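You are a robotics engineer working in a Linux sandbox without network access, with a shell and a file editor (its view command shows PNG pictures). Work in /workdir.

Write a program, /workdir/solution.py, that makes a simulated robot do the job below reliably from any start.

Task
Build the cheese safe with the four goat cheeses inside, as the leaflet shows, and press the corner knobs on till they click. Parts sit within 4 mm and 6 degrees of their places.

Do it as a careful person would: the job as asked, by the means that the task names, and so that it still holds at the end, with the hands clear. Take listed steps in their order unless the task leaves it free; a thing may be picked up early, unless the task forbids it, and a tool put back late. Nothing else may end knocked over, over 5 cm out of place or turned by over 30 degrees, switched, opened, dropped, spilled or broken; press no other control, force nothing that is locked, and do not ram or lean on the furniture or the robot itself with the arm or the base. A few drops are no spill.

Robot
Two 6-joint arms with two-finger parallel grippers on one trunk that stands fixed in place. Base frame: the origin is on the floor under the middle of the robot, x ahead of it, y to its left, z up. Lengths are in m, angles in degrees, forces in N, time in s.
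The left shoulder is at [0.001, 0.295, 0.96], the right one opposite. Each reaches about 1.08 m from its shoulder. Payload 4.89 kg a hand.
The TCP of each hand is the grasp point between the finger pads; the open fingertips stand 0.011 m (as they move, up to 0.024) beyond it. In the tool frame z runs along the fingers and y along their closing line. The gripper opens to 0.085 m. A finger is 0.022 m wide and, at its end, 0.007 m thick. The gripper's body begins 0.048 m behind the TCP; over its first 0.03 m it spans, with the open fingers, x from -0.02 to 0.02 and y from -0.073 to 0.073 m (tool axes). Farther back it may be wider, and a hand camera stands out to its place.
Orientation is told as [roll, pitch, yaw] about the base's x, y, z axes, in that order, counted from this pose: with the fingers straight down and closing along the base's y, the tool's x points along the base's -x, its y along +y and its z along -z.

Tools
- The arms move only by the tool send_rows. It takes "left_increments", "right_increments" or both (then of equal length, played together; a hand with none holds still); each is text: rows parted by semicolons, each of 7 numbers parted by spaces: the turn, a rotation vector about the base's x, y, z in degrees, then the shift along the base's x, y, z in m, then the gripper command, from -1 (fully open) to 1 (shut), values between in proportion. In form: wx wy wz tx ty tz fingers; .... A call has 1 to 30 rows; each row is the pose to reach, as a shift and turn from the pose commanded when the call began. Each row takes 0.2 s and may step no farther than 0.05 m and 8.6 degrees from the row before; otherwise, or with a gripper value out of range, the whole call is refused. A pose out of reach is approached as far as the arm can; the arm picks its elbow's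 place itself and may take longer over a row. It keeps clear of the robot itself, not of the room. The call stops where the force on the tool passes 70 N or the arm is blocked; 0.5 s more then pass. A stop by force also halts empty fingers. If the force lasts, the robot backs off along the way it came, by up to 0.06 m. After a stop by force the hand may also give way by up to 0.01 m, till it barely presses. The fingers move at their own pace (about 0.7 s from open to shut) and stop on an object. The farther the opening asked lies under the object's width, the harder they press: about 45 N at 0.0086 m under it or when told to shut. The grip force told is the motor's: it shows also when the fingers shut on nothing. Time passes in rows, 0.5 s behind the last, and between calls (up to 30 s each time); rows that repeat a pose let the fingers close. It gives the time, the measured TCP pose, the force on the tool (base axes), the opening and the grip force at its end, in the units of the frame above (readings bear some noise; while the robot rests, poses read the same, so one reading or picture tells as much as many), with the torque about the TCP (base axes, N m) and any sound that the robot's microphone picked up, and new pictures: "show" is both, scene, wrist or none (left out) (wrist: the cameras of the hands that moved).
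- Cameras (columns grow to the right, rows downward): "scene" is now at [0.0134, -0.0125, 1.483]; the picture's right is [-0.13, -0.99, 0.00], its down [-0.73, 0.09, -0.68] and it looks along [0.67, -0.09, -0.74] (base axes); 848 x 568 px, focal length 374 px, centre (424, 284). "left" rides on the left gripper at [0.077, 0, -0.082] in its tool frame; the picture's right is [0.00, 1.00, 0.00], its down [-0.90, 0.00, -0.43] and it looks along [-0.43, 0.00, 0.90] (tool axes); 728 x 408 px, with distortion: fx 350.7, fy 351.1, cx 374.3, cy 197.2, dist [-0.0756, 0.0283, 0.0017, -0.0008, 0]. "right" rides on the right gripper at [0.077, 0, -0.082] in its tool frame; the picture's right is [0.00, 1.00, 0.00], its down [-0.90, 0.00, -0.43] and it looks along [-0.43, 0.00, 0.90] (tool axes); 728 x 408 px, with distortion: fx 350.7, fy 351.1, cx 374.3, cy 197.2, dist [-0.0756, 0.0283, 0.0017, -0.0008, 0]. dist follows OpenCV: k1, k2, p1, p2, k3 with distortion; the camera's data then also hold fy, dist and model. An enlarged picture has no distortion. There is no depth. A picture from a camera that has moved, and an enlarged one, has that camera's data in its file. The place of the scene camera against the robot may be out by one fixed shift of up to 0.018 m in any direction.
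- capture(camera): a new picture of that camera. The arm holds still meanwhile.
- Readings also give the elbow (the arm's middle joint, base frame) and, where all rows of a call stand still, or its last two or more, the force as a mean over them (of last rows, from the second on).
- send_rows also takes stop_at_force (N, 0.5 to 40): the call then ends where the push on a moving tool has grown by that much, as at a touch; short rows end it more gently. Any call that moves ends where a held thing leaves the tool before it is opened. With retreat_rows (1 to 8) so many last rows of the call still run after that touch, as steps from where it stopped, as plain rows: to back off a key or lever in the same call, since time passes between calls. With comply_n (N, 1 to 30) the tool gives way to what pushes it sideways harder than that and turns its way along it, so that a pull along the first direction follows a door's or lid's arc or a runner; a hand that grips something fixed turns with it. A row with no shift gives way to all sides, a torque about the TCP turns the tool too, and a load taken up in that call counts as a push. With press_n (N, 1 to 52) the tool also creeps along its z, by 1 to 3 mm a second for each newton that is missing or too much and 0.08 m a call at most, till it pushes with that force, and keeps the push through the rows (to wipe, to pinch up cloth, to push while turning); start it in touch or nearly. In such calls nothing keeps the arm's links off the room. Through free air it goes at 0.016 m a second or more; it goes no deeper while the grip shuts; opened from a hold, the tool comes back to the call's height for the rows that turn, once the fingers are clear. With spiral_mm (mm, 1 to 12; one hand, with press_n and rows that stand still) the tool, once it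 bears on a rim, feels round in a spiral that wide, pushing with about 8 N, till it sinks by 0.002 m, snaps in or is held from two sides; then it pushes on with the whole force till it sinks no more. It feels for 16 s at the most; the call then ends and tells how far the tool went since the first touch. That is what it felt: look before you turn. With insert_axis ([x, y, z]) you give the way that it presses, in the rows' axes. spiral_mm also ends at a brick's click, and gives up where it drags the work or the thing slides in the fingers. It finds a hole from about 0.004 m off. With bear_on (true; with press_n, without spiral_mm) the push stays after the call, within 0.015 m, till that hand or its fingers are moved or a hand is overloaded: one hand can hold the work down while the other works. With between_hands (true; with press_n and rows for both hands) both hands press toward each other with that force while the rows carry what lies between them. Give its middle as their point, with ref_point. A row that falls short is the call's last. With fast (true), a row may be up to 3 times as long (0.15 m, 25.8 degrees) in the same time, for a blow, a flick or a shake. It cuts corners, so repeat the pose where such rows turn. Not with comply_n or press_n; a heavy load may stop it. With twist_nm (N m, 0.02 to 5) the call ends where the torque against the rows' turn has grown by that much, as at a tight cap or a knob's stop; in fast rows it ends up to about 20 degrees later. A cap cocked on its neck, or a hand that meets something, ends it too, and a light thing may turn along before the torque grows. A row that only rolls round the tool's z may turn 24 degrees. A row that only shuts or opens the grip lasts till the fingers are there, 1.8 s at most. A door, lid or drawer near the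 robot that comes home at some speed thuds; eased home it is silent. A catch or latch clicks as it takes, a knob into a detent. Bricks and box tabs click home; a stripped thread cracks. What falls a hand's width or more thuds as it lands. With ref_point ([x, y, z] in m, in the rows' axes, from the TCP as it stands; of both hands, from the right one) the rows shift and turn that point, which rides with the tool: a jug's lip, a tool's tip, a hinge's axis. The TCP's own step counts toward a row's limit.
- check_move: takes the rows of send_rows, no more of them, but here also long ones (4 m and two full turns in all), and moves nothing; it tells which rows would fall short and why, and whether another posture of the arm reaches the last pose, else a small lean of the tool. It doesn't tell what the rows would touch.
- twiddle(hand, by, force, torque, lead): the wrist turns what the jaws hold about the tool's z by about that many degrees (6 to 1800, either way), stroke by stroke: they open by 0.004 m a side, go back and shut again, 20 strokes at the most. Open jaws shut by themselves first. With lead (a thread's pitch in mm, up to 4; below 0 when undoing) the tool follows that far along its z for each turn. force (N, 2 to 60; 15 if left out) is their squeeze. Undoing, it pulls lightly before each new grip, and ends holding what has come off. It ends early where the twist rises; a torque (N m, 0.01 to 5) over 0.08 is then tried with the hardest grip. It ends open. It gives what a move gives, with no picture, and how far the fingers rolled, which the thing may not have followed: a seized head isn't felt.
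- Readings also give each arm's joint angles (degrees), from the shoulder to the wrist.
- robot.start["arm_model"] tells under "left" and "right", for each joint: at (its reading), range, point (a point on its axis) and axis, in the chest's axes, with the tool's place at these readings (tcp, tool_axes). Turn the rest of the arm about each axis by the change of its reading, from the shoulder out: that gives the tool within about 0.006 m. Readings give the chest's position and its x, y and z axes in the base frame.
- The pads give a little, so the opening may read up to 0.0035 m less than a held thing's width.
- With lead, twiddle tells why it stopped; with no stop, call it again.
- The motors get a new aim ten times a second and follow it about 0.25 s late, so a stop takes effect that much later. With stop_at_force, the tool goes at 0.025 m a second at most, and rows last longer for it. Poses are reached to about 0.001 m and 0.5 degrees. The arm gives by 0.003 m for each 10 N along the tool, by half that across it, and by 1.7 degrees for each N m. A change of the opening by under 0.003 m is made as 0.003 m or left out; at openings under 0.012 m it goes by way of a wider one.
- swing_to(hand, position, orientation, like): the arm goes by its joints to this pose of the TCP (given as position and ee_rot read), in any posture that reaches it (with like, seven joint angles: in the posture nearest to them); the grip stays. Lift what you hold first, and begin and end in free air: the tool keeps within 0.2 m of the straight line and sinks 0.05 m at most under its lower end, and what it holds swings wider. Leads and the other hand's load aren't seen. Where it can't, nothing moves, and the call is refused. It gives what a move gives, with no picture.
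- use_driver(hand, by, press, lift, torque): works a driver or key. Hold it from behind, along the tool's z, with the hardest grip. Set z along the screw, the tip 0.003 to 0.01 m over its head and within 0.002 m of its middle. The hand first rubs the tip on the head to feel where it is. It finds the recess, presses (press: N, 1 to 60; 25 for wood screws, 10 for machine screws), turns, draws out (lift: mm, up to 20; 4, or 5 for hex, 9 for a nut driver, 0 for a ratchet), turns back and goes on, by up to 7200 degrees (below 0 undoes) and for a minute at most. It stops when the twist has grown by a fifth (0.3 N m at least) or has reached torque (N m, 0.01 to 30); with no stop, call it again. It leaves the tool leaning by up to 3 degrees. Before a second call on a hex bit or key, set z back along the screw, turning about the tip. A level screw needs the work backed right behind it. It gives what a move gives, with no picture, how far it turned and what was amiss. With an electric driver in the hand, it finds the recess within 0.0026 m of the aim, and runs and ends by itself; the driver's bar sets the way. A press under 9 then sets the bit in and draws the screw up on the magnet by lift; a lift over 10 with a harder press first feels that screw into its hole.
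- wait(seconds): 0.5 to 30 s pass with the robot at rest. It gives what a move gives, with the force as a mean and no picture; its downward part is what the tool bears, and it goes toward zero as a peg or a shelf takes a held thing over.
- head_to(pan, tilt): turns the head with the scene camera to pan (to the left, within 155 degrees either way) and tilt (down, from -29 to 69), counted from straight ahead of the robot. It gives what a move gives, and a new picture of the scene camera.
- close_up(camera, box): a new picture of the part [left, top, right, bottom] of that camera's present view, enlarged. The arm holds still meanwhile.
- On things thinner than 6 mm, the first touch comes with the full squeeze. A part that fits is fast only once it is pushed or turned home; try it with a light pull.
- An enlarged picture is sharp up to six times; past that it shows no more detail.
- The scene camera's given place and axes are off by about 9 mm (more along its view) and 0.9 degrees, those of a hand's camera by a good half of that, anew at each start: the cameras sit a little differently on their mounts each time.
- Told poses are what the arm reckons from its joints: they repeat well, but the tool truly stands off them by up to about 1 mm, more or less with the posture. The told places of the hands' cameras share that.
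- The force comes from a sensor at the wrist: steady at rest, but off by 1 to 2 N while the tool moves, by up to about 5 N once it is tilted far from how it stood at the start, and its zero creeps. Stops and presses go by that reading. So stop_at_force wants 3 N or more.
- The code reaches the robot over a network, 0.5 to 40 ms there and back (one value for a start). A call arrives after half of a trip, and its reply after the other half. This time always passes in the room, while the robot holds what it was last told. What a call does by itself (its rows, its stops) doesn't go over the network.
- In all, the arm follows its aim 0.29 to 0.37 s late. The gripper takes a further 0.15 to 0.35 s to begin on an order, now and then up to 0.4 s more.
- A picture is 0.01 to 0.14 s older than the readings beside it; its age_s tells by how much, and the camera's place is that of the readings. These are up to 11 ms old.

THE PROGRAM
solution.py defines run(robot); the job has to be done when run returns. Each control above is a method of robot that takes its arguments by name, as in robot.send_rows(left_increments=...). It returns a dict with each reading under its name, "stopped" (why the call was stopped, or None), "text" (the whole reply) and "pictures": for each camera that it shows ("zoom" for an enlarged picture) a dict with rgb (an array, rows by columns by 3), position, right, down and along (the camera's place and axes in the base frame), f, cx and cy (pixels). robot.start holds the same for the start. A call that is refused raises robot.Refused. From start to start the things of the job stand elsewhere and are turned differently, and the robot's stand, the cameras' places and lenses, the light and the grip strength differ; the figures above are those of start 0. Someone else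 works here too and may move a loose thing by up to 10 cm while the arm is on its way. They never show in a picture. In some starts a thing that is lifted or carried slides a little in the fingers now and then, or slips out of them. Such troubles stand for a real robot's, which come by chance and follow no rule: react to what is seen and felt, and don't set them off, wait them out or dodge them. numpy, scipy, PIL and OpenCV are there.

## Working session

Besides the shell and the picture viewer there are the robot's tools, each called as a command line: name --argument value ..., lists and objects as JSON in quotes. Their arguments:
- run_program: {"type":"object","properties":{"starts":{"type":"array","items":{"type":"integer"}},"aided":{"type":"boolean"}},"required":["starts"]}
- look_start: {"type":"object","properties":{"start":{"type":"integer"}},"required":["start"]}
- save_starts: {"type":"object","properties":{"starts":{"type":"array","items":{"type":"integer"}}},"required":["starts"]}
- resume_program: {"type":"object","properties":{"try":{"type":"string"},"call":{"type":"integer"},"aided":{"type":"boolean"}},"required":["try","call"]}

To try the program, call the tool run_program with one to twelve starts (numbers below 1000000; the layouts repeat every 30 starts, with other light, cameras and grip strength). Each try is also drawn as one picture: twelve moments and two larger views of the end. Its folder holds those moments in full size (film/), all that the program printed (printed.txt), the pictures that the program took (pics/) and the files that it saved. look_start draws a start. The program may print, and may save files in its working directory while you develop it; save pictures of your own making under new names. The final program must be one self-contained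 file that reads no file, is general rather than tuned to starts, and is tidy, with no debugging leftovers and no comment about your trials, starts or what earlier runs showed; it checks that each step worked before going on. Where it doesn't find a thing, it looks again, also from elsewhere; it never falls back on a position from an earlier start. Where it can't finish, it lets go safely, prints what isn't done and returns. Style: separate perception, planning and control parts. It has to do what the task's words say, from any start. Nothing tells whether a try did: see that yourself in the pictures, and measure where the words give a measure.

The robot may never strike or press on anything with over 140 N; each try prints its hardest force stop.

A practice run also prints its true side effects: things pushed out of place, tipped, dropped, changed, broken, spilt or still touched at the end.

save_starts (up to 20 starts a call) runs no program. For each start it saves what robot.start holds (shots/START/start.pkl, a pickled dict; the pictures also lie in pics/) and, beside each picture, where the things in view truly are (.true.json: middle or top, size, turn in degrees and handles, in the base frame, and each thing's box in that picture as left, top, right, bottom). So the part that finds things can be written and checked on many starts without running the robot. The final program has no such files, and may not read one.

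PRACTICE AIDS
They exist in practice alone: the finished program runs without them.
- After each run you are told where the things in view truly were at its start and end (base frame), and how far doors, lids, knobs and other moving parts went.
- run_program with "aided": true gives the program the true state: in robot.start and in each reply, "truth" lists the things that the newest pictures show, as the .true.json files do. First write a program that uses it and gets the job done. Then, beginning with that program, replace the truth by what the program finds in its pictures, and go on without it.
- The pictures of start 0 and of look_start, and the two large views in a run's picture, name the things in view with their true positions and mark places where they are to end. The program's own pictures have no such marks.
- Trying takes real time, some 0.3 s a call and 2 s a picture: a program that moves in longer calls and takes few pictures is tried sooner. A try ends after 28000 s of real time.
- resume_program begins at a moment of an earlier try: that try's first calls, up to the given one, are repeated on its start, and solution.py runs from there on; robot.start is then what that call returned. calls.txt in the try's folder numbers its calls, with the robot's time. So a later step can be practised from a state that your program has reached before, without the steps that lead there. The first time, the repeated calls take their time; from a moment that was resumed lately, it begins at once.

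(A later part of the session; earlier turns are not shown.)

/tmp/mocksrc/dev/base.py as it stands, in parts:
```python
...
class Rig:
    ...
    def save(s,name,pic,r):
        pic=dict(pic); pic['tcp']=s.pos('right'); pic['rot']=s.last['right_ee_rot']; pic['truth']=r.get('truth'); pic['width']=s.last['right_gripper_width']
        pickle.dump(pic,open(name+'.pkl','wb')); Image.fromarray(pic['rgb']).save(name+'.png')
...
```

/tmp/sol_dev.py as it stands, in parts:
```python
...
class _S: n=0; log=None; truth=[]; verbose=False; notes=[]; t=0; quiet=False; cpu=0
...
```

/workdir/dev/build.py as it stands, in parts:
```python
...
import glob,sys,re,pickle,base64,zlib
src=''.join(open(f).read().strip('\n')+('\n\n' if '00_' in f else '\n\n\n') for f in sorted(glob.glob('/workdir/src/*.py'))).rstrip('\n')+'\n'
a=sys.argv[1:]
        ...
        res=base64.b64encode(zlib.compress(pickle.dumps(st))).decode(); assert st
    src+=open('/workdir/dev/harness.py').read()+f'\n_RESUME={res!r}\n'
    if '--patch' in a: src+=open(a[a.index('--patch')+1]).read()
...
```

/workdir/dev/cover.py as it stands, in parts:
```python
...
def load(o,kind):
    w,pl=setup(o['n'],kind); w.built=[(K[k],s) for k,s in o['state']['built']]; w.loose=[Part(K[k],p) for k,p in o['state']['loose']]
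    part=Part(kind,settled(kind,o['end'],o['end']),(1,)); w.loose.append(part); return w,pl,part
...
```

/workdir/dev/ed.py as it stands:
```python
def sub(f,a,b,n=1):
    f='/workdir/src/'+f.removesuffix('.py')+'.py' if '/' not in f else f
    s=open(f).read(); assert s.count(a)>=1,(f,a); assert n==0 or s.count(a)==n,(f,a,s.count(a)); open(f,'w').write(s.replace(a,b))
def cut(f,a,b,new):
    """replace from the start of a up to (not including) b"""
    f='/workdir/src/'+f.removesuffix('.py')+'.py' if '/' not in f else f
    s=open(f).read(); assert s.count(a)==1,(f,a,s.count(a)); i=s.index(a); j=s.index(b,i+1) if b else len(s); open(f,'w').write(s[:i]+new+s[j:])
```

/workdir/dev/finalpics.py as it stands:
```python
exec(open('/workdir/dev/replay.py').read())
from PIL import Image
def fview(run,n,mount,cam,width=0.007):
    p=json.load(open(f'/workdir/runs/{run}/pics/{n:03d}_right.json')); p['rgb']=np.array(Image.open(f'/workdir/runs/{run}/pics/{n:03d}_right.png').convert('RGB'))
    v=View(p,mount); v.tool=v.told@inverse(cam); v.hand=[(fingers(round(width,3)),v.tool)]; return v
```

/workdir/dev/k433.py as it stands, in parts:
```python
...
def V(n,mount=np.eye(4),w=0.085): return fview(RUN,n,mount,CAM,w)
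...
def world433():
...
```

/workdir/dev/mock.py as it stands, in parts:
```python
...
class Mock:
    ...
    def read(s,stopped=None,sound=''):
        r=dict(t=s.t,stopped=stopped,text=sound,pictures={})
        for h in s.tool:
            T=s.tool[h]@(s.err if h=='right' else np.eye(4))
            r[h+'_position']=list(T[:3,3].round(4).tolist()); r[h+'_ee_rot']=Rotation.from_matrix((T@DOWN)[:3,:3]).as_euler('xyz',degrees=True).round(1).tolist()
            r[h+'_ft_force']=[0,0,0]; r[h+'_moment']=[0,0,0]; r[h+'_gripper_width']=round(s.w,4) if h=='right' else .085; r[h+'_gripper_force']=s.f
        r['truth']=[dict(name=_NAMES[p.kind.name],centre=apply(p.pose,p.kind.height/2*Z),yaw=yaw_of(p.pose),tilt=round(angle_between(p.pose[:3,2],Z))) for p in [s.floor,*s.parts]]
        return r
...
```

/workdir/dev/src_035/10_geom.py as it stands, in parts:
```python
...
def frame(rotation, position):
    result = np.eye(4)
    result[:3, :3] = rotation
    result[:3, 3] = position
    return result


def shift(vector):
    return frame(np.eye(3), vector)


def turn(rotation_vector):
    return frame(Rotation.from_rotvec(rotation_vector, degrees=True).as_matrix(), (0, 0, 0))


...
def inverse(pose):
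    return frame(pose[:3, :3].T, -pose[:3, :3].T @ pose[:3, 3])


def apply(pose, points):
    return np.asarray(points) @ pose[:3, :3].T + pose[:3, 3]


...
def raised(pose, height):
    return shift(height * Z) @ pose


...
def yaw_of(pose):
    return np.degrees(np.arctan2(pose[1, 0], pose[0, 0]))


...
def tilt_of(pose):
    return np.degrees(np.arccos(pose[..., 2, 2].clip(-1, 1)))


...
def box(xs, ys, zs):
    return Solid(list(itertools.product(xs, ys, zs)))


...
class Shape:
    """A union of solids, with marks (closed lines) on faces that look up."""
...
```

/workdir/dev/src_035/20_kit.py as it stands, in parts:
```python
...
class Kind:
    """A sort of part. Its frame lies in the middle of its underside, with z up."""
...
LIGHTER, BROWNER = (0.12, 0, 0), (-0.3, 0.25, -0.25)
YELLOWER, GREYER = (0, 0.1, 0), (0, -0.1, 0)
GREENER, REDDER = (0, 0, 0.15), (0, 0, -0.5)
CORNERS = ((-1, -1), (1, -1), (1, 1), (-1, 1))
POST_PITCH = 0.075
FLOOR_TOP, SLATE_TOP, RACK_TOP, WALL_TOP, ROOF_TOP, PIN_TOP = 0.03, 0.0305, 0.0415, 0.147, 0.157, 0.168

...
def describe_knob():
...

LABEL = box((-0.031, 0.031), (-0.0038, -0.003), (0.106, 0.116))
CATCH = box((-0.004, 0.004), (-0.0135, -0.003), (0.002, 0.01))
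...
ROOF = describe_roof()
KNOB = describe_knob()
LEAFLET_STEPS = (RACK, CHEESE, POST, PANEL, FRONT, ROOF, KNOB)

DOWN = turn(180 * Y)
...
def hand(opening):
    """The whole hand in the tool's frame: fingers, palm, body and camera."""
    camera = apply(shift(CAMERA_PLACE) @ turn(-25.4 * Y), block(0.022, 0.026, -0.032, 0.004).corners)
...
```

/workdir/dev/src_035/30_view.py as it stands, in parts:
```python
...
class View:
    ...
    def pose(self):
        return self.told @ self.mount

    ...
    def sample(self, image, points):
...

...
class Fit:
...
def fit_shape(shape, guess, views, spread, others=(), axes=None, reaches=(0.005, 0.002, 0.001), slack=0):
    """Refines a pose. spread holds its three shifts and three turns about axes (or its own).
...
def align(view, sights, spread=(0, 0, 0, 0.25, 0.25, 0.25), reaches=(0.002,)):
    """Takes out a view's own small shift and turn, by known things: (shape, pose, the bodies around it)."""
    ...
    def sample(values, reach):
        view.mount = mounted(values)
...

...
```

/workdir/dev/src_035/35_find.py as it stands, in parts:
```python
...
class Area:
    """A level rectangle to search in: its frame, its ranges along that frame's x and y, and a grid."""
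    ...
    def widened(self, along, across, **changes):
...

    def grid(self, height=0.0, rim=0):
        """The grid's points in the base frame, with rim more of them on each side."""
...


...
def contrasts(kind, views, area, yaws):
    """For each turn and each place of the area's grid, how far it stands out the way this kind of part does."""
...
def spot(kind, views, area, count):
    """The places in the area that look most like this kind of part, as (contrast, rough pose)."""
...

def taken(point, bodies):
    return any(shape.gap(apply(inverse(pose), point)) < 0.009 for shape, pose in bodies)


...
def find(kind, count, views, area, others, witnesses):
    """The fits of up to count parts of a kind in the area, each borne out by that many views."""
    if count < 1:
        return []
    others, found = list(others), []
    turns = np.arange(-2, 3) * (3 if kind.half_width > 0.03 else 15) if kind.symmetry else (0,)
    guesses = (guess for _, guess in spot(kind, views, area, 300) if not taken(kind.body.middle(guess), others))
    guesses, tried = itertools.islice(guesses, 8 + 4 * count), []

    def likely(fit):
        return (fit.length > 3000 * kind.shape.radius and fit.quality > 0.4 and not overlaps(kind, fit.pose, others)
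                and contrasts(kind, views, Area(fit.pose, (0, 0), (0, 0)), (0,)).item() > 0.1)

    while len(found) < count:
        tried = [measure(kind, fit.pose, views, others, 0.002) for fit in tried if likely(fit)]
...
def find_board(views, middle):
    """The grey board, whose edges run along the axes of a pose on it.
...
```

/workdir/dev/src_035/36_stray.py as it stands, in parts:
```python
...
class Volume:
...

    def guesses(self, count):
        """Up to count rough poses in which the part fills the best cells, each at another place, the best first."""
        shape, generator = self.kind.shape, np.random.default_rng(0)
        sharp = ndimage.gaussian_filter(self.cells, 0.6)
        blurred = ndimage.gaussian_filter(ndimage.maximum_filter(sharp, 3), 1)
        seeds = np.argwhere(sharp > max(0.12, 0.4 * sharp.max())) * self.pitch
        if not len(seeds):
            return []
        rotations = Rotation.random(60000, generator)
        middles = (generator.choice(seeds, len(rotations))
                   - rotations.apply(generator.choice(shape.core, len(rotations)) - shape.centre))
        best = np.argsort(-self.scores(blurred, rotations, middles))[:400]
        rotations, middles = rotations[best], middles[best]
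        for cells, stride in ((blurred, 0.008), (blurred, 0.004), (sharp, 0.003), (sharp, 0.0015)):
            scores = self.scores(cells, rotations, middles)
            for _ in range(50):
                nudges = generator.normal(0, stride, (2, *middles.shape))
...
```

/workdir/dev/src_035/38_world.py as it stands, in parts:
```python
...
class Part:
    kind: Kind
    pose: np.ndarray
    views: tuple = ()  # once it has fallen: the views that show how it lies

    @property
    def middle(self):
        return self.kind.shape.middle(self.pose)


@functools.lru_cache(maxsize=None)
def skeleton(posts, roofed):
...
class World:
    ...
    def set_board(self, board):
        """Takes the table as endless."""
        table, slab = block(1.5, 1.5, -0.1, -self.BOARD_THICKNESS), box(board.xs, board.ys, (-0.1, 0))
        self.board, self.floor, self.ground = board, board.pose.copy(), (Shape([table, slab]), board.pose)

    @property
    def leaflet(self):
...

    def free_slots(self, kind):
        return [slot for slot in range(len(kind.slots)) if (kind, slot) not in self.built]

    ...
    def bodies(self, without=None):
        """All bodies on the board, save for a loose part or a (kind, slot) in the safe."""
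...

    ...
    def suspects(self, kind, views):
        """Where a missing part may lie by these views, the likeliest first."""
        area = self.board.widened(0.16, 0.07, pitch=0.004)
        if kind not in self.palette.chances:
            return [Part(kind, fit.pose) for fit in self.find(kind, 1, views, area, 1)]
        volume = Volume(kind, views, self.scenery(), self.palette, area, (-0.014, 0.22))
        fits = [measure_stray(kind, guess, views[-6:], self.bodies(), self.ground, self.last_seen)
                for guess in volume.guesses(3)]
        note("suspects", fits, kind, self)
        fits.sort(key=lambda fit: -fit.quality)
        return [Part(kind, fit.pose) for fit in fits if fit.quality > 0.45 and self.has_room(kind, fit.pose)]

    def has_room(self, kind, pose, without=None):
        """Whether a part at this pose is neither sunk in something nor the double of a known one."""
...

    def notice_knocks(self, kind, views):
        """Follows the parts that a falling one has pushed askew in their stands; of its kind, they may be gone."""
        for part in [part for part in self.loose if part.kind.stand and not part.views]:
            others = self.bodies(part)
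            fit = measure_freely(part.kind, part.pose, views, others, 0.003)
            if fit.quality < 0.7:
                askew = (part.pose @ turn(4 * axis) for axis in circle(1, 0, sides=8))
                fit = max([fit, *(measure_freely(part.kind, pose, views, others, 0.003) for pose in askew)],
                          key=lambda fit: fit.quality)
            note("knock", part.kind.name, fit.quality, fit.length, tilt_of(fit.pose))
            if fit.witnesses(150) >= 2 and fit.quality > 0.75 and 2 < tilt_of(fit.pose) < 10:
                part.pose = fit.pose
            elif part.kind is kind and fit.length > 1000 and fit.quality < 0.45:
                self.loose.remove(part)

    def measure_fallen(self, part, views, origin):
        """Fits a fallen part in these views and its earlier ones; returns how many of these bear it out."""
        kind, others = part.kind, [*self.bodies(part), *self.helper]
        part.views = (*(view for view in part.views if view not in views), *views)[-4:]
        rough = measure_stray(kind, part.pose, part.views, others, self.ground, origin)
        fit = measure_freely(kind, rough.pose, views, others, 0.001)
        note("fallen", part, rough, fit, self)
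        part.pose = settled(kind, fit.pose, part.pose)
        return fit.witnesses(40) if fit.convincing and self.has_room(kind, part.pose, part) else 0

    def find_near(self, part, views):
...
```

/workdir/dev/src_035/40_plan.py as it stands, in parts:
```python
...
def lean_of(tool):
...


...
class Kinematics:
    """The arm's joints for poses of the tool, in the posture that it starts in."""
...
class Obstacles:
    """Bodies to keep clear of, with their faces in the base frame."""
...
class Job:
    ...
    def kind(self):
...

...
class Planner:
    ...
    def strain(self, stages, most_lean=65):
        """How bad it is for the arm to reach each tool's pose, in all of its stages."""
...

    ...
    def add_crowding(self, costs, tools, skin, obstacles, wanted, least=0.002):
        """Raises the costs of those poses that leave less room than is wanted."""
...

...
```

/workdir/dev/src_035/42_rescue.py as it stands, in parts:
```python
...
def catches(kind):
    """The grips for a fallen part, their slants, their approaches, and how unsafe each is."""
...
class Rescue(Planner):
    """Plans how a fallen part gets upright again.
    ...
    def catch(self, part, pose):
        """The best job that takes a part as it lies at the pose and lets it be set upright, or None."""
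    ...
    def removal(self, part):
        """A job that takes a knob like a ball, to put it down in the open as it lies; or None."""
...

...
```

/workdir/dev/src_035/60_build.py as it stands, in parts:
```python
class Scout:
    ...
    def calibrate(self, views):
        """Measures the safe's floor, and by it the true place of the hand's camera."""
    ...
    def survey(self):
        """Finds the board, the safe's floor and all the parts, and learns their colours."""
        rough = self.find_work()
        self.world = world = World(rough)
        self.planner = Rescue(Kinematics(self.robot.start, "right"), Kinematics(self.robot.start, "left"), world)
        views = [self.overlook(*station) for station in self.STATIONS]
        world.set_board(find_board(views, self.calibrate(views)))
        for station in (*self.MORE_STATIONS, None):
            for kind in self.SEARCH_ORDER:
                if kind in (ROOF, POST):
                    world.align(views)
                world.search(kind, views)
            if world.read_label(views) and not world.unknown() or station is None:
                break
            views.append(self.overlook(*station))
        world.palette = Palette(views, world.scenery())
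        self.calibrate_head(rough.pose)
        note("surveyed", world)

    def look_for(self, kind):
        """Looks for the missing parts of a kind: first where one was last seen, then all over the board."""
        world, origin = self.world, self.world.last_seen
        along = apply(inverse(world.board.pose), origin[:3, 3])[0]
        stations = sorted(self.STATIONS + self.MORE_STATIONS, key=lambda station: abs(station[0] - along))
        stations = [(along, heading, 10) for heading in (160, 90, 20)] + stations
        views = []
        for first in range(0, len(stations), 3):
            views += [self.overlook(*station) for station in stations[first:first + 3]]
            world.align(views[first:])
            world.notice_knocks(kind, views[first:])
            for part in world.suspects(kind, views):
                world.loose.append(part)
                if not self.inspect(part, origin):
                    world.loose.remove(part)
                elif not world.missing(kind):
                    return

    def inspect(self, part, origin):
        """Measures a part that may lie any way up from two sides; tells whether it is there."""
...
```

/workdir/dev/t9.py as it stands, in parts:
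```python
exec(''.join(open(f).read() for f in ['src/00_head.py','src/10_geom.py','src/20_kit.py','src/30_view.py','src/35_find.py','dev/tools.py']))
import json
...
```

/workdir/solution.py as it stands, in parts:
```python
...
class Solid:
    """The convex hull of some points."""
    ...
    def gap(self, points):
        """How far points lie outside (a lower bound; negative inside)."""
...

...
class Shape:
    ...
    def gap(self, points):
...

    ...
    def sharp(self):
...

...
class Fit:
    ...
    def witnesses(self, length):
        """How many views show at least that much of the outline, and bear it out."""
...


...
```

```bash
cd /workdir; export OMP_NUM_THREADS=1 OPENBLAS_NUM_THREADS=1; sed -n 95,235p src/10_geom.py; grep -n "leaflet\|BACKDROP\|BOARD_THICKNESS" src/*.py dev/harness.py dev/tools.py | cut -c1-170; grep -n "def _restore" -A32 dev/harness.py; grep -n "def _state\|def _save\|checkpoint" -A14 dev/harness.py | head -70
```

```text
    """The convex hull of some points."""

    def __init__(self, points):
        hull = ConvexHull(points)
        self.corners = hull.points[hull.vertices]
        self.triangles = hull.points[hull.simplices]
        self.planes = np.unique(hull.equations.round(7), axis=0)
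        self.centre = self.corners.mean(axis=0)
        self.radius = np.linalg.norm(self.corners - self.centre, axis=1).max()
        normals = hull.equations[:, :3]
        self.edges = np.array([
            [*hull.points[np.delete(hull.simplices[face], corner)], normals[face], normals[other]]
            for face in range(len(normals)) for corner, other in enumerate(hull.neighbors[face])
            if other > face and normals[face] @ normals[other] < 0.9999])

    def gap(self, points):
        """How far points lie outside (a lower bound; negative inside)."""
        return (points @ self.planes[:, :3].T + self.planes[:, 3]).max(axis=-1)

    def hides(self, points, eye, inset):
        """Whether the solid, shrunk by inset, stands between each point and the eye."""
        height = points @ self.planes[:, :3].T + self.planes[:, 3] + inset
        rate = (eye - points) @ self.planes[:, :3].T
        crossing = -height / np.where(np.abs(rate) < 1e-12, 1e-12, rate)
        enter = np.where(rate < 0, crossing, 0).max(axis=1).clip(0)
        return enter < np.where(rate >= 0, crossing, 1).min(axis=1).clip(max=1)


def box(xs, ys, zs):
    return Solid(list(itertools.product(xs, ys, zs)))


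def block(half_x, half_y, bottom, top):
    return box((-half_x, half_x), (-half_y, half_y), (bottom, top))


def circle(radius, height, centre=(0, 0), sides=32):
    angles = np.arange(sides) * 2 * np.pi / sides
    return np.c_[centre[0] + radius * np.cos(angles), centre[1] + radius * np.sin(angles),
                 np.full(sides, height)]


def square(half, height, centre=(0, 0)):
    return np.array([[centre[0] + a * half, centre[1] + b * half, height]
                     for a, b in ((1, 1), (-1, 1), (-1, -1), (1, -1))])


def turned_solid(*profile, sides=32):
    """A convex solid of revolution from (radius, height) pairs."""
    return Solid(np.vstack([circle(radius, height, sides=sides) for radius, height in profile]))


def peg(radius, bottom, top):
    return turned_solid((radius, bottom), (radius, top), sides=16)


class Shape:
    """A union of solids, with marks (closed lines) on faces that look up."""

    PIECE = 0.002

    def __init__(self, solids, marks=()):
        self.solids = solids
        self.marks = marks
        self.corners = np.vstack([solid.corners for solid in solids])
        self.centre = (self.corners.min(axis=0) + self.corners.max(axis=0)) / 2
        self.radius = np.linalg.norm(self.corners - self.centre, axis=1).max()

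    def gap(self, points):
        return np.min([solid.gap(points) for solid in self.solids], axis=0)

    def middle(self, pose):
        return apply(pose, self.centre)

    def moved(self, pose):
        return Shape([Solid(apply(pose, solid.corners)) for solid in self.solids],
                     [apply(pose, mark) for mark in self.marks])

    def __add__(self, other):
        return Shape([*self.solids, *other.solids], [*self.marks, *other.marks])

    def skin(self):
        """Points all over the surface, corners first; the larger a solid, the wider apart."""
        points = []
        for solid in self.solids:
            pitch = np.clip(solid.radius / 3, 0.006, 0.014)
            shares = np.linspace(0, 1, int(4 * solid.radius / pitch) + 2)
            weights = np.array([[a, b, 1 - a - b] for a in shares for b in shares if a + b < 1.0001])
            cloud = np.vstack([solid.corners, (weights @ solid.triangles).reshape(-1, 3)])
            first = np.unique(np.round(cloud / pitch), axis=0, return_index=True)[1]
            points.append(cloud[np.union1d(first, np.arange(len(solid.corners)))])
        return np.vstack(points)

    def core(self):
        """Some points that lie evenly spread in the shape."""
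        points = np.random.default_rng(0).uniform(self.corners.min(axis=0), self.corners.max(axis=0), (4000, 3))
        return points[self.gap(points) < -0.001][:80]

    def _cut(self, edges):
        pieces = []
        for start, end, first, second in edges:
            count = int(np.ceil(np.linalg.norm(end - start) / self.PIECE))
            knots = np.linspace(start, end, count + 1)
            pieces += [[a, b, first, second] for a, b in zip(knots, knots[1:])]
        return np.array(pieces).reshape(-1, 4, 3)

    def pieces(self):
        """Short pieces of the union's edges and marks: two ends and two face normals each."""
        pieces = self._cut(np.vstack([solid.edges for solid in self.solids]))
        middle, first, second = pieces[:, :2].mean(axis=1), pieces[:, 2], pieces[:, 3]
        beside = [self.gap(middle + 1e-4 * unit(way)) < 0
                  for way in (first - 0.5 * second, second - 0.5 * first, first + second)]
        real = (beside[0] == beside[1]) & ~beside[2]
        lines = [[a, b, Z, Z] for mark in self.marks for a, b in zip(mark, np.roll(mark, 1, axis=0))]
        return np.vstack([pieces[real], self._cut(lines)])

    def sharp(self):
        cosine = np.einsum("ij,ij->i", self.pieces[:, 2], self.pieces[:, 3])
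        return (cosine < 0.8) | (cosine > 0.99999)

    def outline(self, eye):
        """The ends of the pieces that show as lines from the eye, given in the shape's frame."""
        facing = np.einsum("ij,ikj->ik", eye - self.pieces[:, 0], self.pieces[:, 2:]) > 0
        shown = (facing[:, 0] != facing[:, 1]) | (facing[:, 0] & self.sharp)
        return self.pieces[shown, 0], self.pieces[shown, 1]

    def hides(self, points, eye, inset):
        hidden = np.zeros(len(points), bool)
        sight = unit(points - eye)
        for solid in self.solids:
            toward = solid.centre - eye
            near = (toward @ toward - (sight @ toward) ** 2 < (solid.radius - inset) ** 2) & ~hidden
            if near.any():
                hidden[near] = solid.hides(points[near], eye, inset)
        return hidden


src/00_head.py:1:"""Builds the cheese safe of the leaflet with the right arm; the left one helps to set fallen parts upright.
src/00_head.py:5:the arm and carrying out the leaflet's steps). Lengths are in metres, angles in degrees, forces in
src/38_world.py:22:    BOARD_THICKNESS = 0.012
src/38_world.py:24:    BACKDROP = Shape([Solid([(x, y, z) for x in (-0.6, 0.6)
src/38_world.py:39:        table, slab = block(1.5, 1.5, -0.1, -self.BOARD_THICKNESS), box(board.xs, board.ys, (-0.1, 0))
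src/38_world.py:43:    def leaflet(self):
src/38_world.py:44:        """The body that the leaflet stands in: all behind the board, or behind a part that has fallen there."""
src/38_world.py:47:        return self.BACKDROP, self.board.pose @ shift(max([self.board.ys[1], *backs]) * Y)
src/38_world.py:97:        return [("board", Shape([box(board.xs, board.ys, (-self.BOARD_THICKNESS, 0))]), board.pose),
src/38_world.py:98:                ("table", Shape([box(table.xs, table.ys, (-0.03, -self.BOARD_THICKNESS))]), board.pose),
src/40_plan.py:212:        return Obstacles([world.ground, world.leaflet, *world.bodies(held), *others, *extra])
src/42_rescue.py:105:        ground, bodies = Obstacles([world.ground]), Obstacles([world.leaflet, *world.bodies(part), *world.helper])
src/42_rescue.py:147:        bodies = Obstacles([world.leaflet, *world.bodies(job.part)])
src/42_rescue.py:235:        bodies = Obstacles([self.world.leaflet, *self.world.bodies(part)])
src/42_rescue.py:266:        bodies, area = Obstacles([self.world.leaflet, *self.world.bodies(part)]), box(board.xs, board.ys, (-1, 1))
src/60_build.py:138:    """Carries out the leaflet's steps, and checks each."""
29:def _restore(b,s):
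30-    b.arm.mount=s['mount']; b.arm.opening=s['opening']; b.arm.strength=s.get('strength',45)
31-    w=b.world=World(Area(*s['board'])); w.floor=s['floor']; ks=[Kinematics.__new__(Kinematics) for _ in range(2)]
32-    ks[0].__dict__.update(s['kin']); ks[1].__dict__.update(s['kin2']); b.planner=Rescue(*ks,w)
33-    w.built=[(_KINDS[k],i) for k,i in s['built']]; w.loose=[Part(_KINDS[k],p) for k,p in s['loose']]; w.stands=[Part(_KINDS[k],p) for k,p in s['stands']]
34-    if 'head' in s: b.head=View.__new__(View); b.head.__dict__.update(s['head'])
35-    w.last_seen=s['last']; b.dropped=s['dropped']; w.proud=s['proud']
36-    if 'palette' in s: w.palette=Palette.__new__(Palette); w.palette.chances={_KINDS.get(k,k):np.float32((np.exp(c/16)-1)*1e-7) for k,c in s['palette'].items()}
37-def _where(kind,pose,w):
38-    m=kind.shape.middle(pose); T=[t for t in _S.truth if t['name']==_NAMES[kind.name]]; s='uvh %s tilt %.0f yaw %.0f'%(apply(inverse(w.floor),m).round(4),tilt_of(pose),yaw_of(inverse(w.floor)@pose))
39-    if T:
40-        t=min(T,key=lambda t:np.linalg.norm(m-t['centre'])); s+=' err %s true tilt %s'%((1000*(m-t['centre'])).round(1),t['tilt'])
41-    return s
42-def note(tag,*a):
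43-    _S.notes.append((_S.n,tag,*a))
44-    if tag=='checkpoint':
45-        if _S.rec: _pk.dump(('checkpoint',_S.n,_state(a[0])),_S.rec); _S.rec.flush()
46-        _log('== call',_S.n,'t %.0f cpu %.0f'%(_S.t,_time.process_time()),'built',len(a[0].world.built))
47-    elif tag=='mount': _log('mount',_d(np.eye(4),a[0]),'q %.2f'%a[1].quality,'floor',a[1].pose[:3,3],_true('floor',a[1].pose),show=True)
48-    elif tag=='surveyed':
49-        w=a[0]
50-        if _S.rec: _pk.dump(('palette',-1,_pack(w.palette)),_S.rec)
51-        _log('found',{k.name[:5]:len(w.loose_parts(k)) for k in LEAFLET_STEPS},show=True)
52-        for p in w.loose: _log('  ',p.kind.name,(inverse(w.floor)@p.pose)[:3,3],round(yaw_of(inverse(w.floor)@p.pose),1),_true(p.kind.name,p.pose))
53-    elif tag=='loose': _log(' loose',a[0],'q %.2f/%.0f'%(a[1].quality,a[1].length),_d(a[2],a[1].pose),_true(a[0],a[1].pose))
54-    elif tag=='placed': _log(' placed',a[0],a[3],'q %.2f/%.0f'%(a[1].quality,a[1].length),_d(a[2],a[1].pose),_true(a[0],a[2]))
55-    elif tag=='held':
56-        job,held,tool,w=a; name=job.kind.name
57-        _log(' held',name,'q %.2f/%.0f'%(held.quality,held.length),(held.matched/np.maximum(held.shown,1)).round(2),held.shown.round(),'vs grip',_d(tool@inverse(job.grip),held.pose),_true(name,held.pose))
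58-    elif tag=='safe':
59-        safe,job,tool=a
60-        _log(' safe q %.2f/%.0f'%(safe.quality,safe.length),_true('floor',safe.pose),'part vs seat',_d(safe.pose@job.seat,tool@inverse(job.grip)))
61-    elif tag=='route': pass
23:def _state(b):
24-    w=b.world
25-    return dict(mount=b.arm.mount,opening=b.arm.opening,strength=b.arm.strength,board=(w.board.pose,w.board.xs,w.board.ys),floor=w.floor,built=[(k.name,s) for k,s in w.built],
26-                loose=[(p.kind.name,p.pose) for p in w.loose if not p.views],stands=[(p.kind.name,p.pose) for p in w.stands],kin=b.planner.kinematics.__dict__,kin2=b.planner.helper.kinematics.__dict__,
27-                last=w.last_seen,dropped=b.dropped,proud=w.proud,head={k:getattr(b.head,k) for k in('told','mount','focal','middle','distortion','size')})
28-def _pack(p): return {getattr(k,'name',k):np.uint8(np.round(np.log(c/1e-7+1)*16)) for k,c in p.chances.items()}
29-def _restore(b,s):
30-    b.arm.mount=s['mount']; b.arm.opening=s['opening']; b.arm.strength=s.get('strength',45)
31-    w=b.world=World(Area(*s['board'])); w.floor=s['floor']; ks=[Kinematics.__new__(Kinematics) for _ in range(2)]
32-    ks[0].__dict__.update(s['kin']); ks[1].__dict__.update(s['kin2']); b.planner=Rescue(*ks,w)
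33-    w.built=[(_KINDS[k],i) for k,i in s['built']]; w.loose=[Part(_KINDS[k],p) for k,p in s['loose']]; w.stands=[Part(_KINDS[k],p) for k,p in s['stands']]
34-    if 'head' in s: b.head=View.__new__(View); b.head.__dict__.update(s['head'])
35-    w.last_seen=s['last']; b.dropped=s['dropped']; w.proud=s['proud']
36-    if 'palette' in s: w.palette=Palette.__new__(Palette); w.palette.chances={_KINDS.get(k,k):np.float32((np.exp(c/16)-1)*1e-7) for k,c in s['palette'].items()}
37-def _where(kind,pose,w):
--
44:    if tag=='checkpoint':
45:        if _S.rec: _pk.dump(('checkpoint',_S.n,_state(a[0])),_S.rec); _S.rec.flush()
46-        _log('== call',_S.n,'t %.0f cpu %.0f'%(_S.t,_time.process_time()),'built',len(a[0].world.built))
47-    elif tag=='mount': _log('mount',_d(np.eye(4),a[0]),'q %.2f'%a[1].quality,'floor',a[1].pose[:3,3],_true('floor',a[1].pose),show=True)
48-    elif tag=='surveyed':
49-        w=a[0]
50-        if _S.rec: _pk.dump(('palette',-1,_pack(w.palette)),_S.rec)
51-        _log('found',{k.name[:5]:len(w.loose_parts(k)) for k in LEAFLET_STEPS},show=True)
52-        for p in w.loose: _log('  ',p.kind.name,(inverse(w.floor)@p.pose)[:3,3],round(yaw_of(inverse(w.floor)@p.pose),1),_true(p.kind.name,p.pose))
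53-    elif tag=='loose': _log(' loose',a[0],'q %.2f/%.0f'%(a[1].quality,a[1].length),_d(a[2],a[1].pose),_true(a[0],a[1].pose))
54-    elif tag=='placed': _log(' placed',a[0],a[3],'q %.2f/%.0f'%(a[1].quality,a[1].length),_d(a[2],a[1].pose),_true(a[0],a[2]))
55-    elif tag=='held':
56-        job,held,tool,w=a; name=job.kind.name
57-        _log(' held',name,'q %.2f/%.0f'%(held.quality,held.length),(held.matched/np.maximum(held.shown,1)).round(2),held.shown.round(),'vs grip',_d(tool@inverse(job.grip),held.pose),_true(name,held.pose))
58-    elif tag=='safe':
59-        safe,job,tool=a
--
74:    def _save(s,name,kw,r):
75-        if r.get('truth'): _S.truth=r['truth']
76-        _S.t=r.get('t',_S.t)
77-        if _S.rec:
78-            q=dict(r); q['pictures']={c:{**p,'rgb':cv2.imencode('.png',np.ascontiguousarray(p['rgb']),[cv2.IMWRITE_PNG_COMPRESSION,1])[1]} for c,p in (r.get('pictures') or {}).items()}
79-            _pk.dump((name,kw,q),_S.rec); _S.rec.flush()
80-        if 'right_position' in r and name!='start':
81-            ex=[l for l in r['text'].split('\n') if not l.startswith(('left_','right_','chest','head','t:','right joints','left joints','stopped'))]
82-            h='left' if 'left_increments' in kw else 'right'; rows=kw.get(h+'_increments','').split(';')
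83-            _log('   #%d %.1f %s %s%d'%(_S.n,r['t'],name,'L' if h=='left' else 'n',len(rows)),{k:v for k,v in kw.items() if 'incr' not in k} or '',r[h+'_position'],r[h+'_ee_rot'],'F',r[h+'_ft_force'],'M',r[h+'_moment'],'w',r[h+'_gripper_width'],r[h+'_gripper_force'],(r['stopped'] or '')[:90],ex or '')
84-        elif name!='start': _log('   #%d %s'%(_S.n,name))
85-    def __getattr__(s,name):
86-        def call(**kw):
87-            _S.n+=1
88-            r=getattr(s._r,name)(**kw); s._save(name,kw,r); return r
```

```bash
cd /workdir; export OMP_NUM_THREADS=1 OPENBLAS_NUM_THREADS=1
cat > dev/leaf2.py <<'E'
exec(open('/workdir/dev/k433.py').read())
from PIL import ImageDraw
_S.verbose=False
out=pickle.load(open('/workdir/dev/leaf.pkl','rb'))
foot=box((-0.21,0.21),(0,0.05),(0,0.01))
LEAF=Kind("leaflet",Shape([foot]),Shape([foot]),((foot,-0.012,(0,-0.3,0)),),360)
def find_leaflet(views,board):
    area, yaws = Area(board.pose @ shift(board.ys[1] * Y), (-0.3, 0.3), (0.02, 0.12), 0.005), np.arange(-16, 17, 2)
    scores = contrasts(LEAF, views, area, yaws)
    index, *cell = np.unravel_index(scores.argmax(), scores.shape)
    return frame(board.pose[:3, :3], area.grid()[tuple(cell)]) @ turn(yaws[index] * Z), scores.max()
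W=Image.new('RGB',(4*480,6*200))
for k,(s,ns,m,b,r) in enumerate(out):
    RUN=s; B=Area(*b); vs=[V(n,m) for n in ns]
    t=time.time(); L,sc=find_leaflet(vs,B); t=time.time()-t
    plate=Shape([box((-0.21,0.21),(0,0.002),(0,0.297))])
    fits=[fit_shape(plate,L@shift(-0.012*Z)@turn(-a*X),vs,(0.02,0.01,0.003,8,0.3,2),reaches=(0.03,0.02,0.012,0.006,0.003)) for a in (15,25,35)]
    f=max(fits,key=lambda f:f.quality)
    rel=inverse(L)@f.pose
    print(s[-3:],'%.2f %.1fs'%(sc,t),apply(inverse(B.pose),L[:3,3]).round(3),round(yaw_of(inverse(B.pose)@L)),'fit q %.2f'%f.quality,rel[:3,3].round(3),'lean %.1f yaw %.1f'%(tilt_of(rel),yaw_of(rel)))
    g=Area(B.pose,(-0.6,0.5975),(0.1,0.5975),0.0025).grid(-0.012)
    ims=[v.sample(v.rgb,g) for v in vs]; ms=[v.sample(v.uncovered,g) for v in vs]
    im=(sum(i*k_[...,None] for i,k_ in zip(ims,ms))/(sum(ms)[...,None]+1e-6))[::-1]
    I=Image.fromarray(im.astype(np.uint8)); d=ImageDraw.Draw(I); d.text((2,2),s[-3:],fill=(0,255,255))
    e=apply(inverse(B.pose)@L,[(-0.21,0,0),(0.21,0,0)]); d.line([((u+0.6)/0.0025,(0.6-v)/0.0025) for u,v,_ in e],fill=(255,0,255))
    W.paste(I,(k%4*480,k//4*200))
W.save('view/leaf.png')
E
python dev/leaf2.py
```

```text
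430 0.50 0.1s [0.08  0.229 0.   ] -6 fit q 0.98 [-0.    -0.001 -0.009] lean 28.5 yaw -1.2
431 0.53 0.1s [-0.04   0.229  0.   ] 0 fit q 0.94 [-0.    -0.004 -0.008] lean 29.9 yaw 0.6
432 0.51 0.1s [0.08  0.244 0.   ] -2 fit q 0.98 [-0.014 -0.006 -0.009] lean 28.9 yaw 1.8
433 0.50 0.1s [0.075 0.244 0.   ] -4 fit q 1.00 [-0.01  -0.008 -0.008] lean 29.3 yaw -1.2
434 0.52 0.1s [-0.05   0.234  0.   ] -8 fit q 0.84 [-0.002 -0.004 -0.01 ] lean 29.9 yaw 0.3
435 0.51 0.1s [0.05  0.239 0.   ] 8 fit q 1.00 [ 0.016 -0.007 -0.008] lean 29.6 yaw 0.7
436 0.51 0.1s [-0.035  0.249  0.   ] -8 fit q 1.00 [ 0.006 -0.004 -0.009] lean 29.0 yaw 0.0
437 0.51 0.1s [-0.025  0.224  0.   ] -2 fit q 0.91 [-0.005 -0.007 -0.008] lean 30.4 yaw 1.1
438 0.51 0.1s [0.12  0.234 0.   ] 2 fit q 1.00 [-0.002 -0.005 -0.008] lean 29.7 yaw 1.4
439 0.52 0.1s [0.015 0.249 0.   ] -2 fit q 0.78 [-0.009 -0.008 -0.009] lean 28.8 yaw -0.4
440 0.52 0.1s [0.085 0.249 0.   ] 6 fit q 0.99 [-0.    -0.005 -0.008] lean 29.2 yaw 1.0
441 0.53 0.1s [0.11  0.229 0.   ] 2 fit q 0.97 [-0.    -0.005 -0.007] lean 29.5 yaw 0.8
418 0.51 0.1s [-0.03   0.244  0.   ] 0 fit q 0.98 [-0.002 -0.008 -0.008] lean 30.0 yaw 0.4
419 0.51 0.1s [-0.09   0.239  0.   ] -2 fit q 0.99 [-0.001 -0.004 -0.01 ] lean 30.1 yaw -2.0
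420 0.51 0.1s [-0.035  0.234  0.   ] 2 fit q 0.98 [-0.002 -0.004 -0.01 ] lean 29.3 yaw -1.3
421 0.55 0.1s [-0.005  0.244  0.   ] -8 fit q 0.98 [ 0.001 -0.007 -0.009] lean 29.2 yaw 1.3
422 0.51 0.1s [0.015 0.254 0.   ] -8 fit q 0.96 [-0.    -0.007 -0.009] lean 29.2 yaw 0.8
423 0.53 0.1s [0.01  0.234 0.   ] 2 fit q 0.80 [-0.004 -0.005 -0.009] lean 29.2 yaw 1.2
424 0.53 0.1s [-0.11   0.214  0.   ] 0 fit q 0.94 [ 0.002 -0.003 -0.009] lean 28.0 yaw 1.3
425 0.50 0.1s [0.045 0.249 0.   ] 6 fit q 0.99 [-0.018 -0.01  -0.008] lean 29.0 yaw 0.2
426 0.52 0.1s [-0.005  0.239  0.   ] 6 fit q 1.00 [-0.008 -0.005 -0.008] lean 29.7 yaw 0.2
427 0.50 0.1s [-0.005  0.259  0.   ] 6 fit q 1.00 [-0.007 -0.012 -0.008] lean 29.7 yaw -0.1
428 0.50 0.1s [0.035 0.234 0.   ] 4 fit q 1.00 [ 0.007 -0.009 -0.006] lean 29.6 yaw 0.1
429 0.50 0.1s [-0.015  0.239  0.   ] -2 fit q 1.00 [-0.004 -0.004 -0.009] lean 29.8 yaw -1.5
```

```bash
cd /workdir; export OMP_NUM_THREADS=1 OPENBLAS_NUM_THREADS=1; cat dev/ed.py; python - <<'E'
exec(open('/workdir/dev/ed.py').read())
sub('20_kit.py','''LABEL = box(''','''def describe_leaflet():
    """It leans back from its foot, which runs along x. Its body leaves some room to spare."""
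    foot = box((-0.21, 0.21), (0, 0.05), (0, 0.01))
    wedge = Solid([(x, y, z) for x in (-0.23, 0.23) for y, z in ((-0.005, -0.01), (0.12, 0.26), (0.2, 0.26), (0.2, 0))])
    return Kind("leaflet", Shape([foot]), Shape([wedge]), ((foot, -BOARD_THICKNESS, WHITER),), symmetry=360)


LABEL = box(''')
sub('20_kit.py','''YELLOWER, GREYER = (0, 0.1, 0), (0, -0.1, 0)''','''YELLOWER, GREYER, WHITER = (0, 0.1, 0), (0, -0.1, 0), (0, -0.3, 0)''')
sub('20_kit.py','''POST_PITCH = 0.075
''','''BOARD_THICKNESS = 0.012
POST_PITCH = 0.075
''')
sub('20_kit.py','''KNOB = describe_knob()
''','''KNOB = describe_knob()
LEAFLET = describe_leaflet()
''')
s=open('/workdir/src/35_find.py').read().rstrip('\n')
s+='''


def find_leaflet(views, board):
    """The pose of the leaflet, which stands behind the board and faces it."""
    area, yaws = Area(board.pose @ shift(board.ys[1] * Y), (-0.3, 0.3), (0.02, 0.12), 0.005), np.arange(-16, 17, 2)
    scores = contrasts(LEAFLET, views, area, yaws)
    best, *cell = np.unravel_index(scores.argmax(), scores.shape)
    return frame(board.pose[:3, :3], area.grid()[tuple(cell)]) @ turn(yaws[best] * Z)
'''
open('/workdir/src/35_find.py','w').write(s)
sub('35_find.py','''def taken(point, bodies):
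    return any(shape.gap(apply(inverse(pose), point)) < 0.009 for shape, pose in bodies)
''','''def gaps_from(bodies, points):
    """How far each point is from the nearest of the bodies."""
    return np.min([shape.gap(apply(inverse(pose), points)) for shape, pose in bodies], axis=0)
''')
sub('35_find.py','''    guesses = (guess for _, guess in spot(kind, views, area, 300) if not taken(kind.body.middle(guess), others))''',
'''    guesses = (pose for _, pose in spot(kind, views, area, 300) if gaps_from(others, kind.body.middle(pose)) >= 0.009)''')
sub('36_stray.py','''    def guesses(self, count):
        """Up to count rough poses in which the part fills the best cells, each at another place, the best first."""
''','''    def guesses(self, count, supports):
        """Up to count rough poses in which the part fills good cells near the supports, the best first."""
''')
sub('36_stray.py','''        seeds = np.argwhere(sharp > max(0.12, 0.4 * sharp.max())) * self.pitch
        if not len(seeds):
            return []
''','''        seeds = np.argwhere(sharp > 0.12)
        seeds = seeds[gaps_from(supports, apply(self.origin, seeds * self.pitch)) < 2 * shape.radius]
        if not len(seeds):
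            return []
        values = sharp[tuple(seeds.T)]
        seeds = seeds[values > 0.4 * values.max()] * self.pitch
''')
sub('38_world.py','''    BOARD_THICKNESS = 0.012
''','')
s=open('/workdir/src/38_world.py').read().replace('self.BOARD_THICKNESS','BOARD_THICKNESS'); open('/workdir/src/38_world.py','w').write(s)
cut('38_world.py','''    @property
    def leaflet(self):''','''    def free_slots''','''    @property
    def background(self):
        """The bodies behind the board: the leaflet, and all the room there that isn't known to be free."""
        return [(LEAFLET.body, self.leaflet), (self.BACKDROP, self.backdrop)]

''')
sub('38_world.py','''(Shape([table, slab]), board.pose)
''','''(Shape([table, slab]), board.pose)
        self.leaflet = self.backdrop = board.pose @ shift(board.ys[1] * Y)
''')
sub('38_world.py','''        """Where a missing part may lie by these views, the likeliest first."""
        area = self.board.widened(0.16, 0.07, pitch=0.004)
''','''        """Where a missing part may lie by these views, the likeliest first. A round one may have rolled far."""
        area = self.board.widened(0.16, 0.07, pitch=0.004)
        area.ys[1] += 0 if kind.symmetry else 0.12
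''')
sub('38_world.py','volume.guesses(3)]','volume.guesses(3, [self.ground, *self.bodies()])]')
sub('38_world.py','''    def notice_knocks(''','''    def floats(self, part):
        """Whether a part rests on nothing, as one that is printed on the leaflet does."""
        return gaps_from([self.ground, *self.bodies(part)], apply(part.pose, part.kind.body.skin)).min() > 0.008

    def notice_knocks(''')
sub('38_world.py','''        return fit.witnesses(40) if fit.convincing and self.has_room(kind, part.pose, part) else 0
''','''        if not fit.convincing or not self.has_room(kind, part.pose, part):
            return 0
        behind = apply(inverse(self.backdrop) @ part.pose, kind.body.corners)[:, 1].max() + 0.01
        self.backdrop = self.backdrop @ shift(max(behind, 0) * Y)
        return fit.witnesses(40)
''')
import re
for f in ('40_plan.py','42_rescue.py'):
    s=open('/workdir/src/'+f).read()
    s=s.replace('self.world.leaflet','*self.world.background').replace(' world.leaflet',' *world.background').replace('[world.leaflet','[*world.background')
    open('/workdir/src/'+f,'w').write(s)
sub('60_build.py','''        world.set_board(find_board(views, self.calibrate(views)))
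''','''        world.set_board(find_board(views, self.calibrate(views)))
        world.leaflet = find_leaflet(views, world.board)
''')
sub('60_build.py','''                if not self.inspect(part, origin):
                    world.loose.remove(part)''','''                if not self.inspect(part, origin) or world.floats(part):
                    world.loose.remove(part)''')
sub('60_build.py','''"""Finds the board, the safe's floor and all the parts, and learns their colours."""''','''"""Finds the board, the leaflet, the safe's floor and all the parts, and learns their colours."""''')
s=open('/workdir/dev/harness.py').read()
s=s.replace("last=w.last_seen,","last=w.last_seen,leaflet=w.leaflet,backdrop=w.backdrop,").replace("w.last_seen=s['last'];","w.leaflet=s.get('leaflet',w.leaflet@shift(0.05*Y)); w.backdrop=s.get('backdrop',w.backdrop); w.last_seen=s['last'];")
open('/workdir/dev/harness.py','w').write(s)
E
grep -n "background\|taken(" src/*.py | cut -c1-190; python dev/build.py final; python dev/lint.py; cp dev/final_035.py solution.py
```

```text
def sub(f,a,b,n=1):
    f='/workdir/src/'+f.removesuffix('.py')+'.py' if '/' not in f else f
    s=open(f).read(); assert s.count(a)>=1,(f,a); assert n==0 or s.count(a)==n,(f,a,s.count(a)); open(f,'w').write(s.replace(a,b))
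def cut(f,a,b,new):
    """replace from the start of a up to (not including) b"""
    f='/workdir/src/'+f.removesuffix('.py')+'.py' if '/' not in f else f
    s=open(f).read(); assert s.count(a)==1,(f,a,s.count(a)); i=s.index(a); j=s.index(b,i+1) if b else len(s); open(f,'w').write(s[:i]+new+s[j:])
src/38_world.py:43:    def background(self):
src/40_plan.py:212:        return Obstacles([world.ground, *world.background, *world.bodies(held), *others, *extra])
src/42_rescue.py:105:        ground, bodies = Obstacles([world.ground]), Obstacles([*world.background, *world.bodies(part), *world.helper])
src/42_rescue.py:147:        bodies = Obstacles([*world.background, *world.bodies(job.part)])
src/42_rescue.py:235:        bodies = Obstacles([*self.world.background, *self.world.bodies(part)])
src/42_rescue.py:266:        bodies, area = Obstacles([*self.world.background, *self.world.bodies(part)]), box(board.xs, board.ys, (-1, 1))
2915 lines
unused local snap score
undefined set()
long []
```

```bash
cd /workdir; export OMP_NUM_THREADS=1 OPENBLAS_NUM_THREADS=1; sed -i 's/((-0.005, -0.01), (0.12, 0.26), (0.2, 0.26), (0.2, 0))/((0, -0.01), (0.125, 0.26), (0.2, 0.26), (0.2, -0.01))/' src/20_kit.py; ls shots | head -3
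cat > dev/leaf3.py <<'E'
exec(open('/workdir/dev/k433.py').read())
_S.verbose=False
w,m=world433()
w.leaflet=find_leaflet([V(n,m) for n in (4,7,9,11,14,16,18)],w.board)
B=inverse(w.board.pose)
start=pickle.load(open(sorted(glob.glob('/workdir/shots/*/start.pkl'))[0],'rb'))
P=Rescue(Kinematics(start,'right'),Kinematics(start,'left'),w)
if 1:
  for group in ((231,233,235),(288,290,292),(309,311,314),(387,389,391)):
    w2,_=world433(); w2.leaflet=w.leaflet
    if group[0]>280: w2.built.append((KNOB,0)); w2.loose=[p for p in w2.loose if apply(B,p.middle)[1]<-0.08]
    if group[0]>380: w2.built.append((KNOB,1)); w2.loose=[]
    vs=[V(n,m) for n in group]; w2.align(vs); t=time.time()
    print(group,[(apply(B,p.middle).round(3),w2.floats(p)) for p in w2.suspects(KNOB,vs)],time.time()-t)
true=w.leaflet@shift((-0.01,-0.008,-0.012))
rng=np.random.default_rng(0)
base=w.backdrop.copy(); L=w.leaflet.copy()
spots=[(true,(x,-0.0075,0.01)) for x in (-0.15,-0.05,0.05,0.15)]+[(w.board.pose,(u,v,-0.002)) for u,v in ((-0.2,0.3),(-0.25,0.35),(-0.35,0.33),(0.33,0.28),(-0.18,0.33))]
for F,p in spots:
    res=[]
    for a in (0,45,90,135,180,225,270,315):
        pose=shift(apply(F,p))@turn((yaw_of(F)+a)*Z)@turn(90*Y)@shift(-KNOB.shape.centre)
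        part=Part(KNOB,pose,views=(1,)); w.loose.append(part)
        w.backdrop=base@shift(max(apply(inverse(base)@pose,KNOB.body.corners)[:,1].max()+0.01,0)*Y)
        r=''
        for leaf in (base@shift(0.3*Y),L):
            w.leaflet=leaf
            r+='c' if P.catch(part,part.pose) else 'r' if P.removal(part) else '-'
        res.append(r); w.loose.remove(part)
    print(apply(B,apply(F,p)).round(3),res)
E
time python dev/leaf3.py
```

```text
0
1
10
(231, 233, 235) [(array([-0.212,  0.255, -0.004]), np.False_), (array([-0.043,  0.262, -0.004]), np.False_)] 4.365522623062134
(288, 290, 292) [(array([-0.212,  0.256, -0.004]), np.False_)] 2.7965190410614014
(309, 311, 314) [(array([-0.043,  0.27 ,  0.017]), np.True_)] 2.818166732788086
(387, 389, 391) [(array([-0.212,  0.255, -0.003]), np.False_), (array([-0.039,  0.268,  0.022]), np.True_)] 5.649590730667114
[-0.086  0.24  -0.002] ['--', 'r-', '--', 'r-', '--', '--', '--', 'r-']
[ 0.014  0.233 -0.002] ['--', '--', '--', '--', '--', '--', '--', '--']
[ 0.114  0.226 -0.002] ['--', '--', '--', '--', '--', '--', '--', '--']
[ 0.214  0.219 -0.002] ['--', '--', '--', '--', '--', '--', '--', '--']
[-0.2    0.3   -0.002] ['r-', 'rr', 'rr', 'rr', 'r-', 'rr', 'cr', 'rr']
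[-0.25   0.35  -0.002] ['rr', 'rr', 'rr', 'rr', 'rr', 'rr', 'cc', 'rr']
[-0.35   0.33  -0.002] ['rr', 'rr', 'rr', 'rr', 'rr', 'rr', 'cc', 'rr']
[ 0.33   0.28  -0.002] ['--', '--', '--', '--', '--', '--', '--', '--']
[-0.18   0.33  -0.002] ['r-', 'rr', 'r-', 'rr', 'r-', 'rr', 'r-', 'rr']
real	1m33.997s
user	1m31.868s
sys	0m1.824s
```

```bash
cd /workdir; export OMP_NUM_THREADS=1 OPENBLAS_NUM_THREADS=1
cat > dev/leaf4.py <<'E'
exec(open('/workdir/dev/k433.py').read())
_S.verbose=False
w,m=world433()
w.leaflet=find_leaflet([V(n,m) for n in (4,7,9,11,14,16,18)],w.board)
B=inverse(w.board.pose)
start=pickle.load(open(sorted(glob.glob('/workdir/shots/*/start.pkl'))[0],'rb'))
P=Rescue(Kinematics(start,'right'),Kinematics(start,'left'),w)
true=w.leaflet@shift((-0.01,-0.008,-0.012))
base=w.backdrop.copy(); L=w.leaflet.copy(); w.backdrop=base@shift(0.19*Y)
spots=[(true,(x,y,0.01)) for x in (-0.15,-0.05,0.05,0.15) for y in (-0.0075,-0.02)]
for F,p in spots:
    res=[]
    for a in (0,45,90,135,180,225,270,315):
        pose=shift(apply(F,p))@turn((yaw_of(F)+a)*Z)@turn(90*Y)@shift(-KNOB.shape.centre)
        part=Part(KNOB,pose,views=(1,)); w.loose.append(part)
        r=''
        for leaf in (base@shift(0.3*Y),L@shift(0.005*Y),L):
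            w.leaflet=leaf
            r+='c' if P.catch(part,part.pose) else 'r' if P.removal(part) else '-'
        res.append(r); w.loose.remove(part)
    print(apply(B,apply(F,p)).round(3),res)
E
time python dev/leaf4.py
```

```text
[-0.086  0.24  -0.002] ['rr-', 'cc-', 'rr-', 'cc-', 'cr-', 'cr-', 'rr-', 'cr-']
[-0.087  0.227 -0.002] ['rrr', 'ccc', 'crr', 'ccc', 'ccr', 'ccc', 'rrr', 'ccc']
[ 0.014  0.233 -0.002] ['---', '---', '---', '---', '---', '---', '---', '---']
[ 0.013  0.22  -0.002] ['---', '---', '---', '---', '---', '---', '---', '---']
[ 0.114  0.226 -0.002] ['---', '---', '---', '---', '---', '---', '---', '---']
[ 0.113  0.213 -0.002] ['---', '---', '---', '---', '---', '---', '---', '---']
[ 0.214  0.219 -0.002] ['---', '---', '---', '---', '---', '---', '---', '---']
[ 0.213  0.206 -0.002] ['---', '---', '---', '---', '---', '---', '---', '---']
real	0m35.587s
user	0m34.888s
sys	0m0.680s
```

```bash
cd /workdir; export OMP_NUM_THREADS=1 OPENBLAS_NUM_THREADS=1
cat > dev/leaf5.py <<'E'
exec(open('/workdir/dev/leaf4.py').read().split('spots=')[0])
kind=KNOB
for x in (-0.15,-0.05,0.05,0.15):
    mid=apply(true,(x,-0.0075,0.01)); pose=shift(mid)@inverse(KNOB.catch.places[0])
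    tools,slants,ways,unsafety=catches(kind)
    looks,entries,closings=np.moveaxis(pose@ways,1,0)
    costs=P.strain([closings,looks,raised(closings,0.08)],61); ok=lambda:(int((costs<1e4).sum()),np.unique(lean_of(closings[costs<1e4]).round()))
    print(mid.round(3),len(costs),'strain',ok())
    ground,bodies=Obstacles([w.ground]),Obstacles(w.bodies()); skin=hand(kind.catch.opening).skin
    for stage,points in ((closings,skin),(closings,hand(kind.hold.width).skin),(entries,skin)):
        P.add_crowding(costs,stage,points,ground,0.002,least=0.0003)
    print(' ground',ok())
    for stage,wanted in ((closings,0.008),(entries,0.008),(looks,0.014)):
        P.add_crowding(costs,stage,skin,bodies,wanted,least=0.001)
    print(' bodies',ok())
    for stage,wanted in ((closings,0.008),(entries,0.008),(looks,0.014)):
        P.add_crowding(costs,stage,skin,Obstacles([(LEAFLET.body,L@shift(0.005*Y))]),wanted,least=0.001)
    print(' leaflet',ok())
E
python dev/leaf5.py
```

```text
[ 0.924 -0.049  0.74 ] 1224 strain (210, array([15., 30., 45., 60.]))
 ground (93, array([15., 30., 45.]))
 bodies (20, array([15., 45.]))
 leaflet (3, array([15., 45.]))
[ 0.99  -0.124  0.74 ] 1224 strain (147, array([15., 30., 45., 60.]))
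 ground (51, array([15., 30., 45.]))
 bodies (0, array([], dtype=float64))
 leaflet (0, array([], dtype=float64))
[ 1.055 -0.2    0.74 ] 1224 strain (95, array([30., 45., 60.]))
 ground (23, array([30., 45.]))
 bodies (0, array([], dtype=float64))
 leaflet (0, array([], dtype=float64))
[ 1.121 -0.275  0.74 ] 1224 strain (10, array([45., 60.]))
 ground (1, array([45.]))
 bodies (0, array([], dtype=float64))
 leaflet (0, array([], dtype=float64))
```

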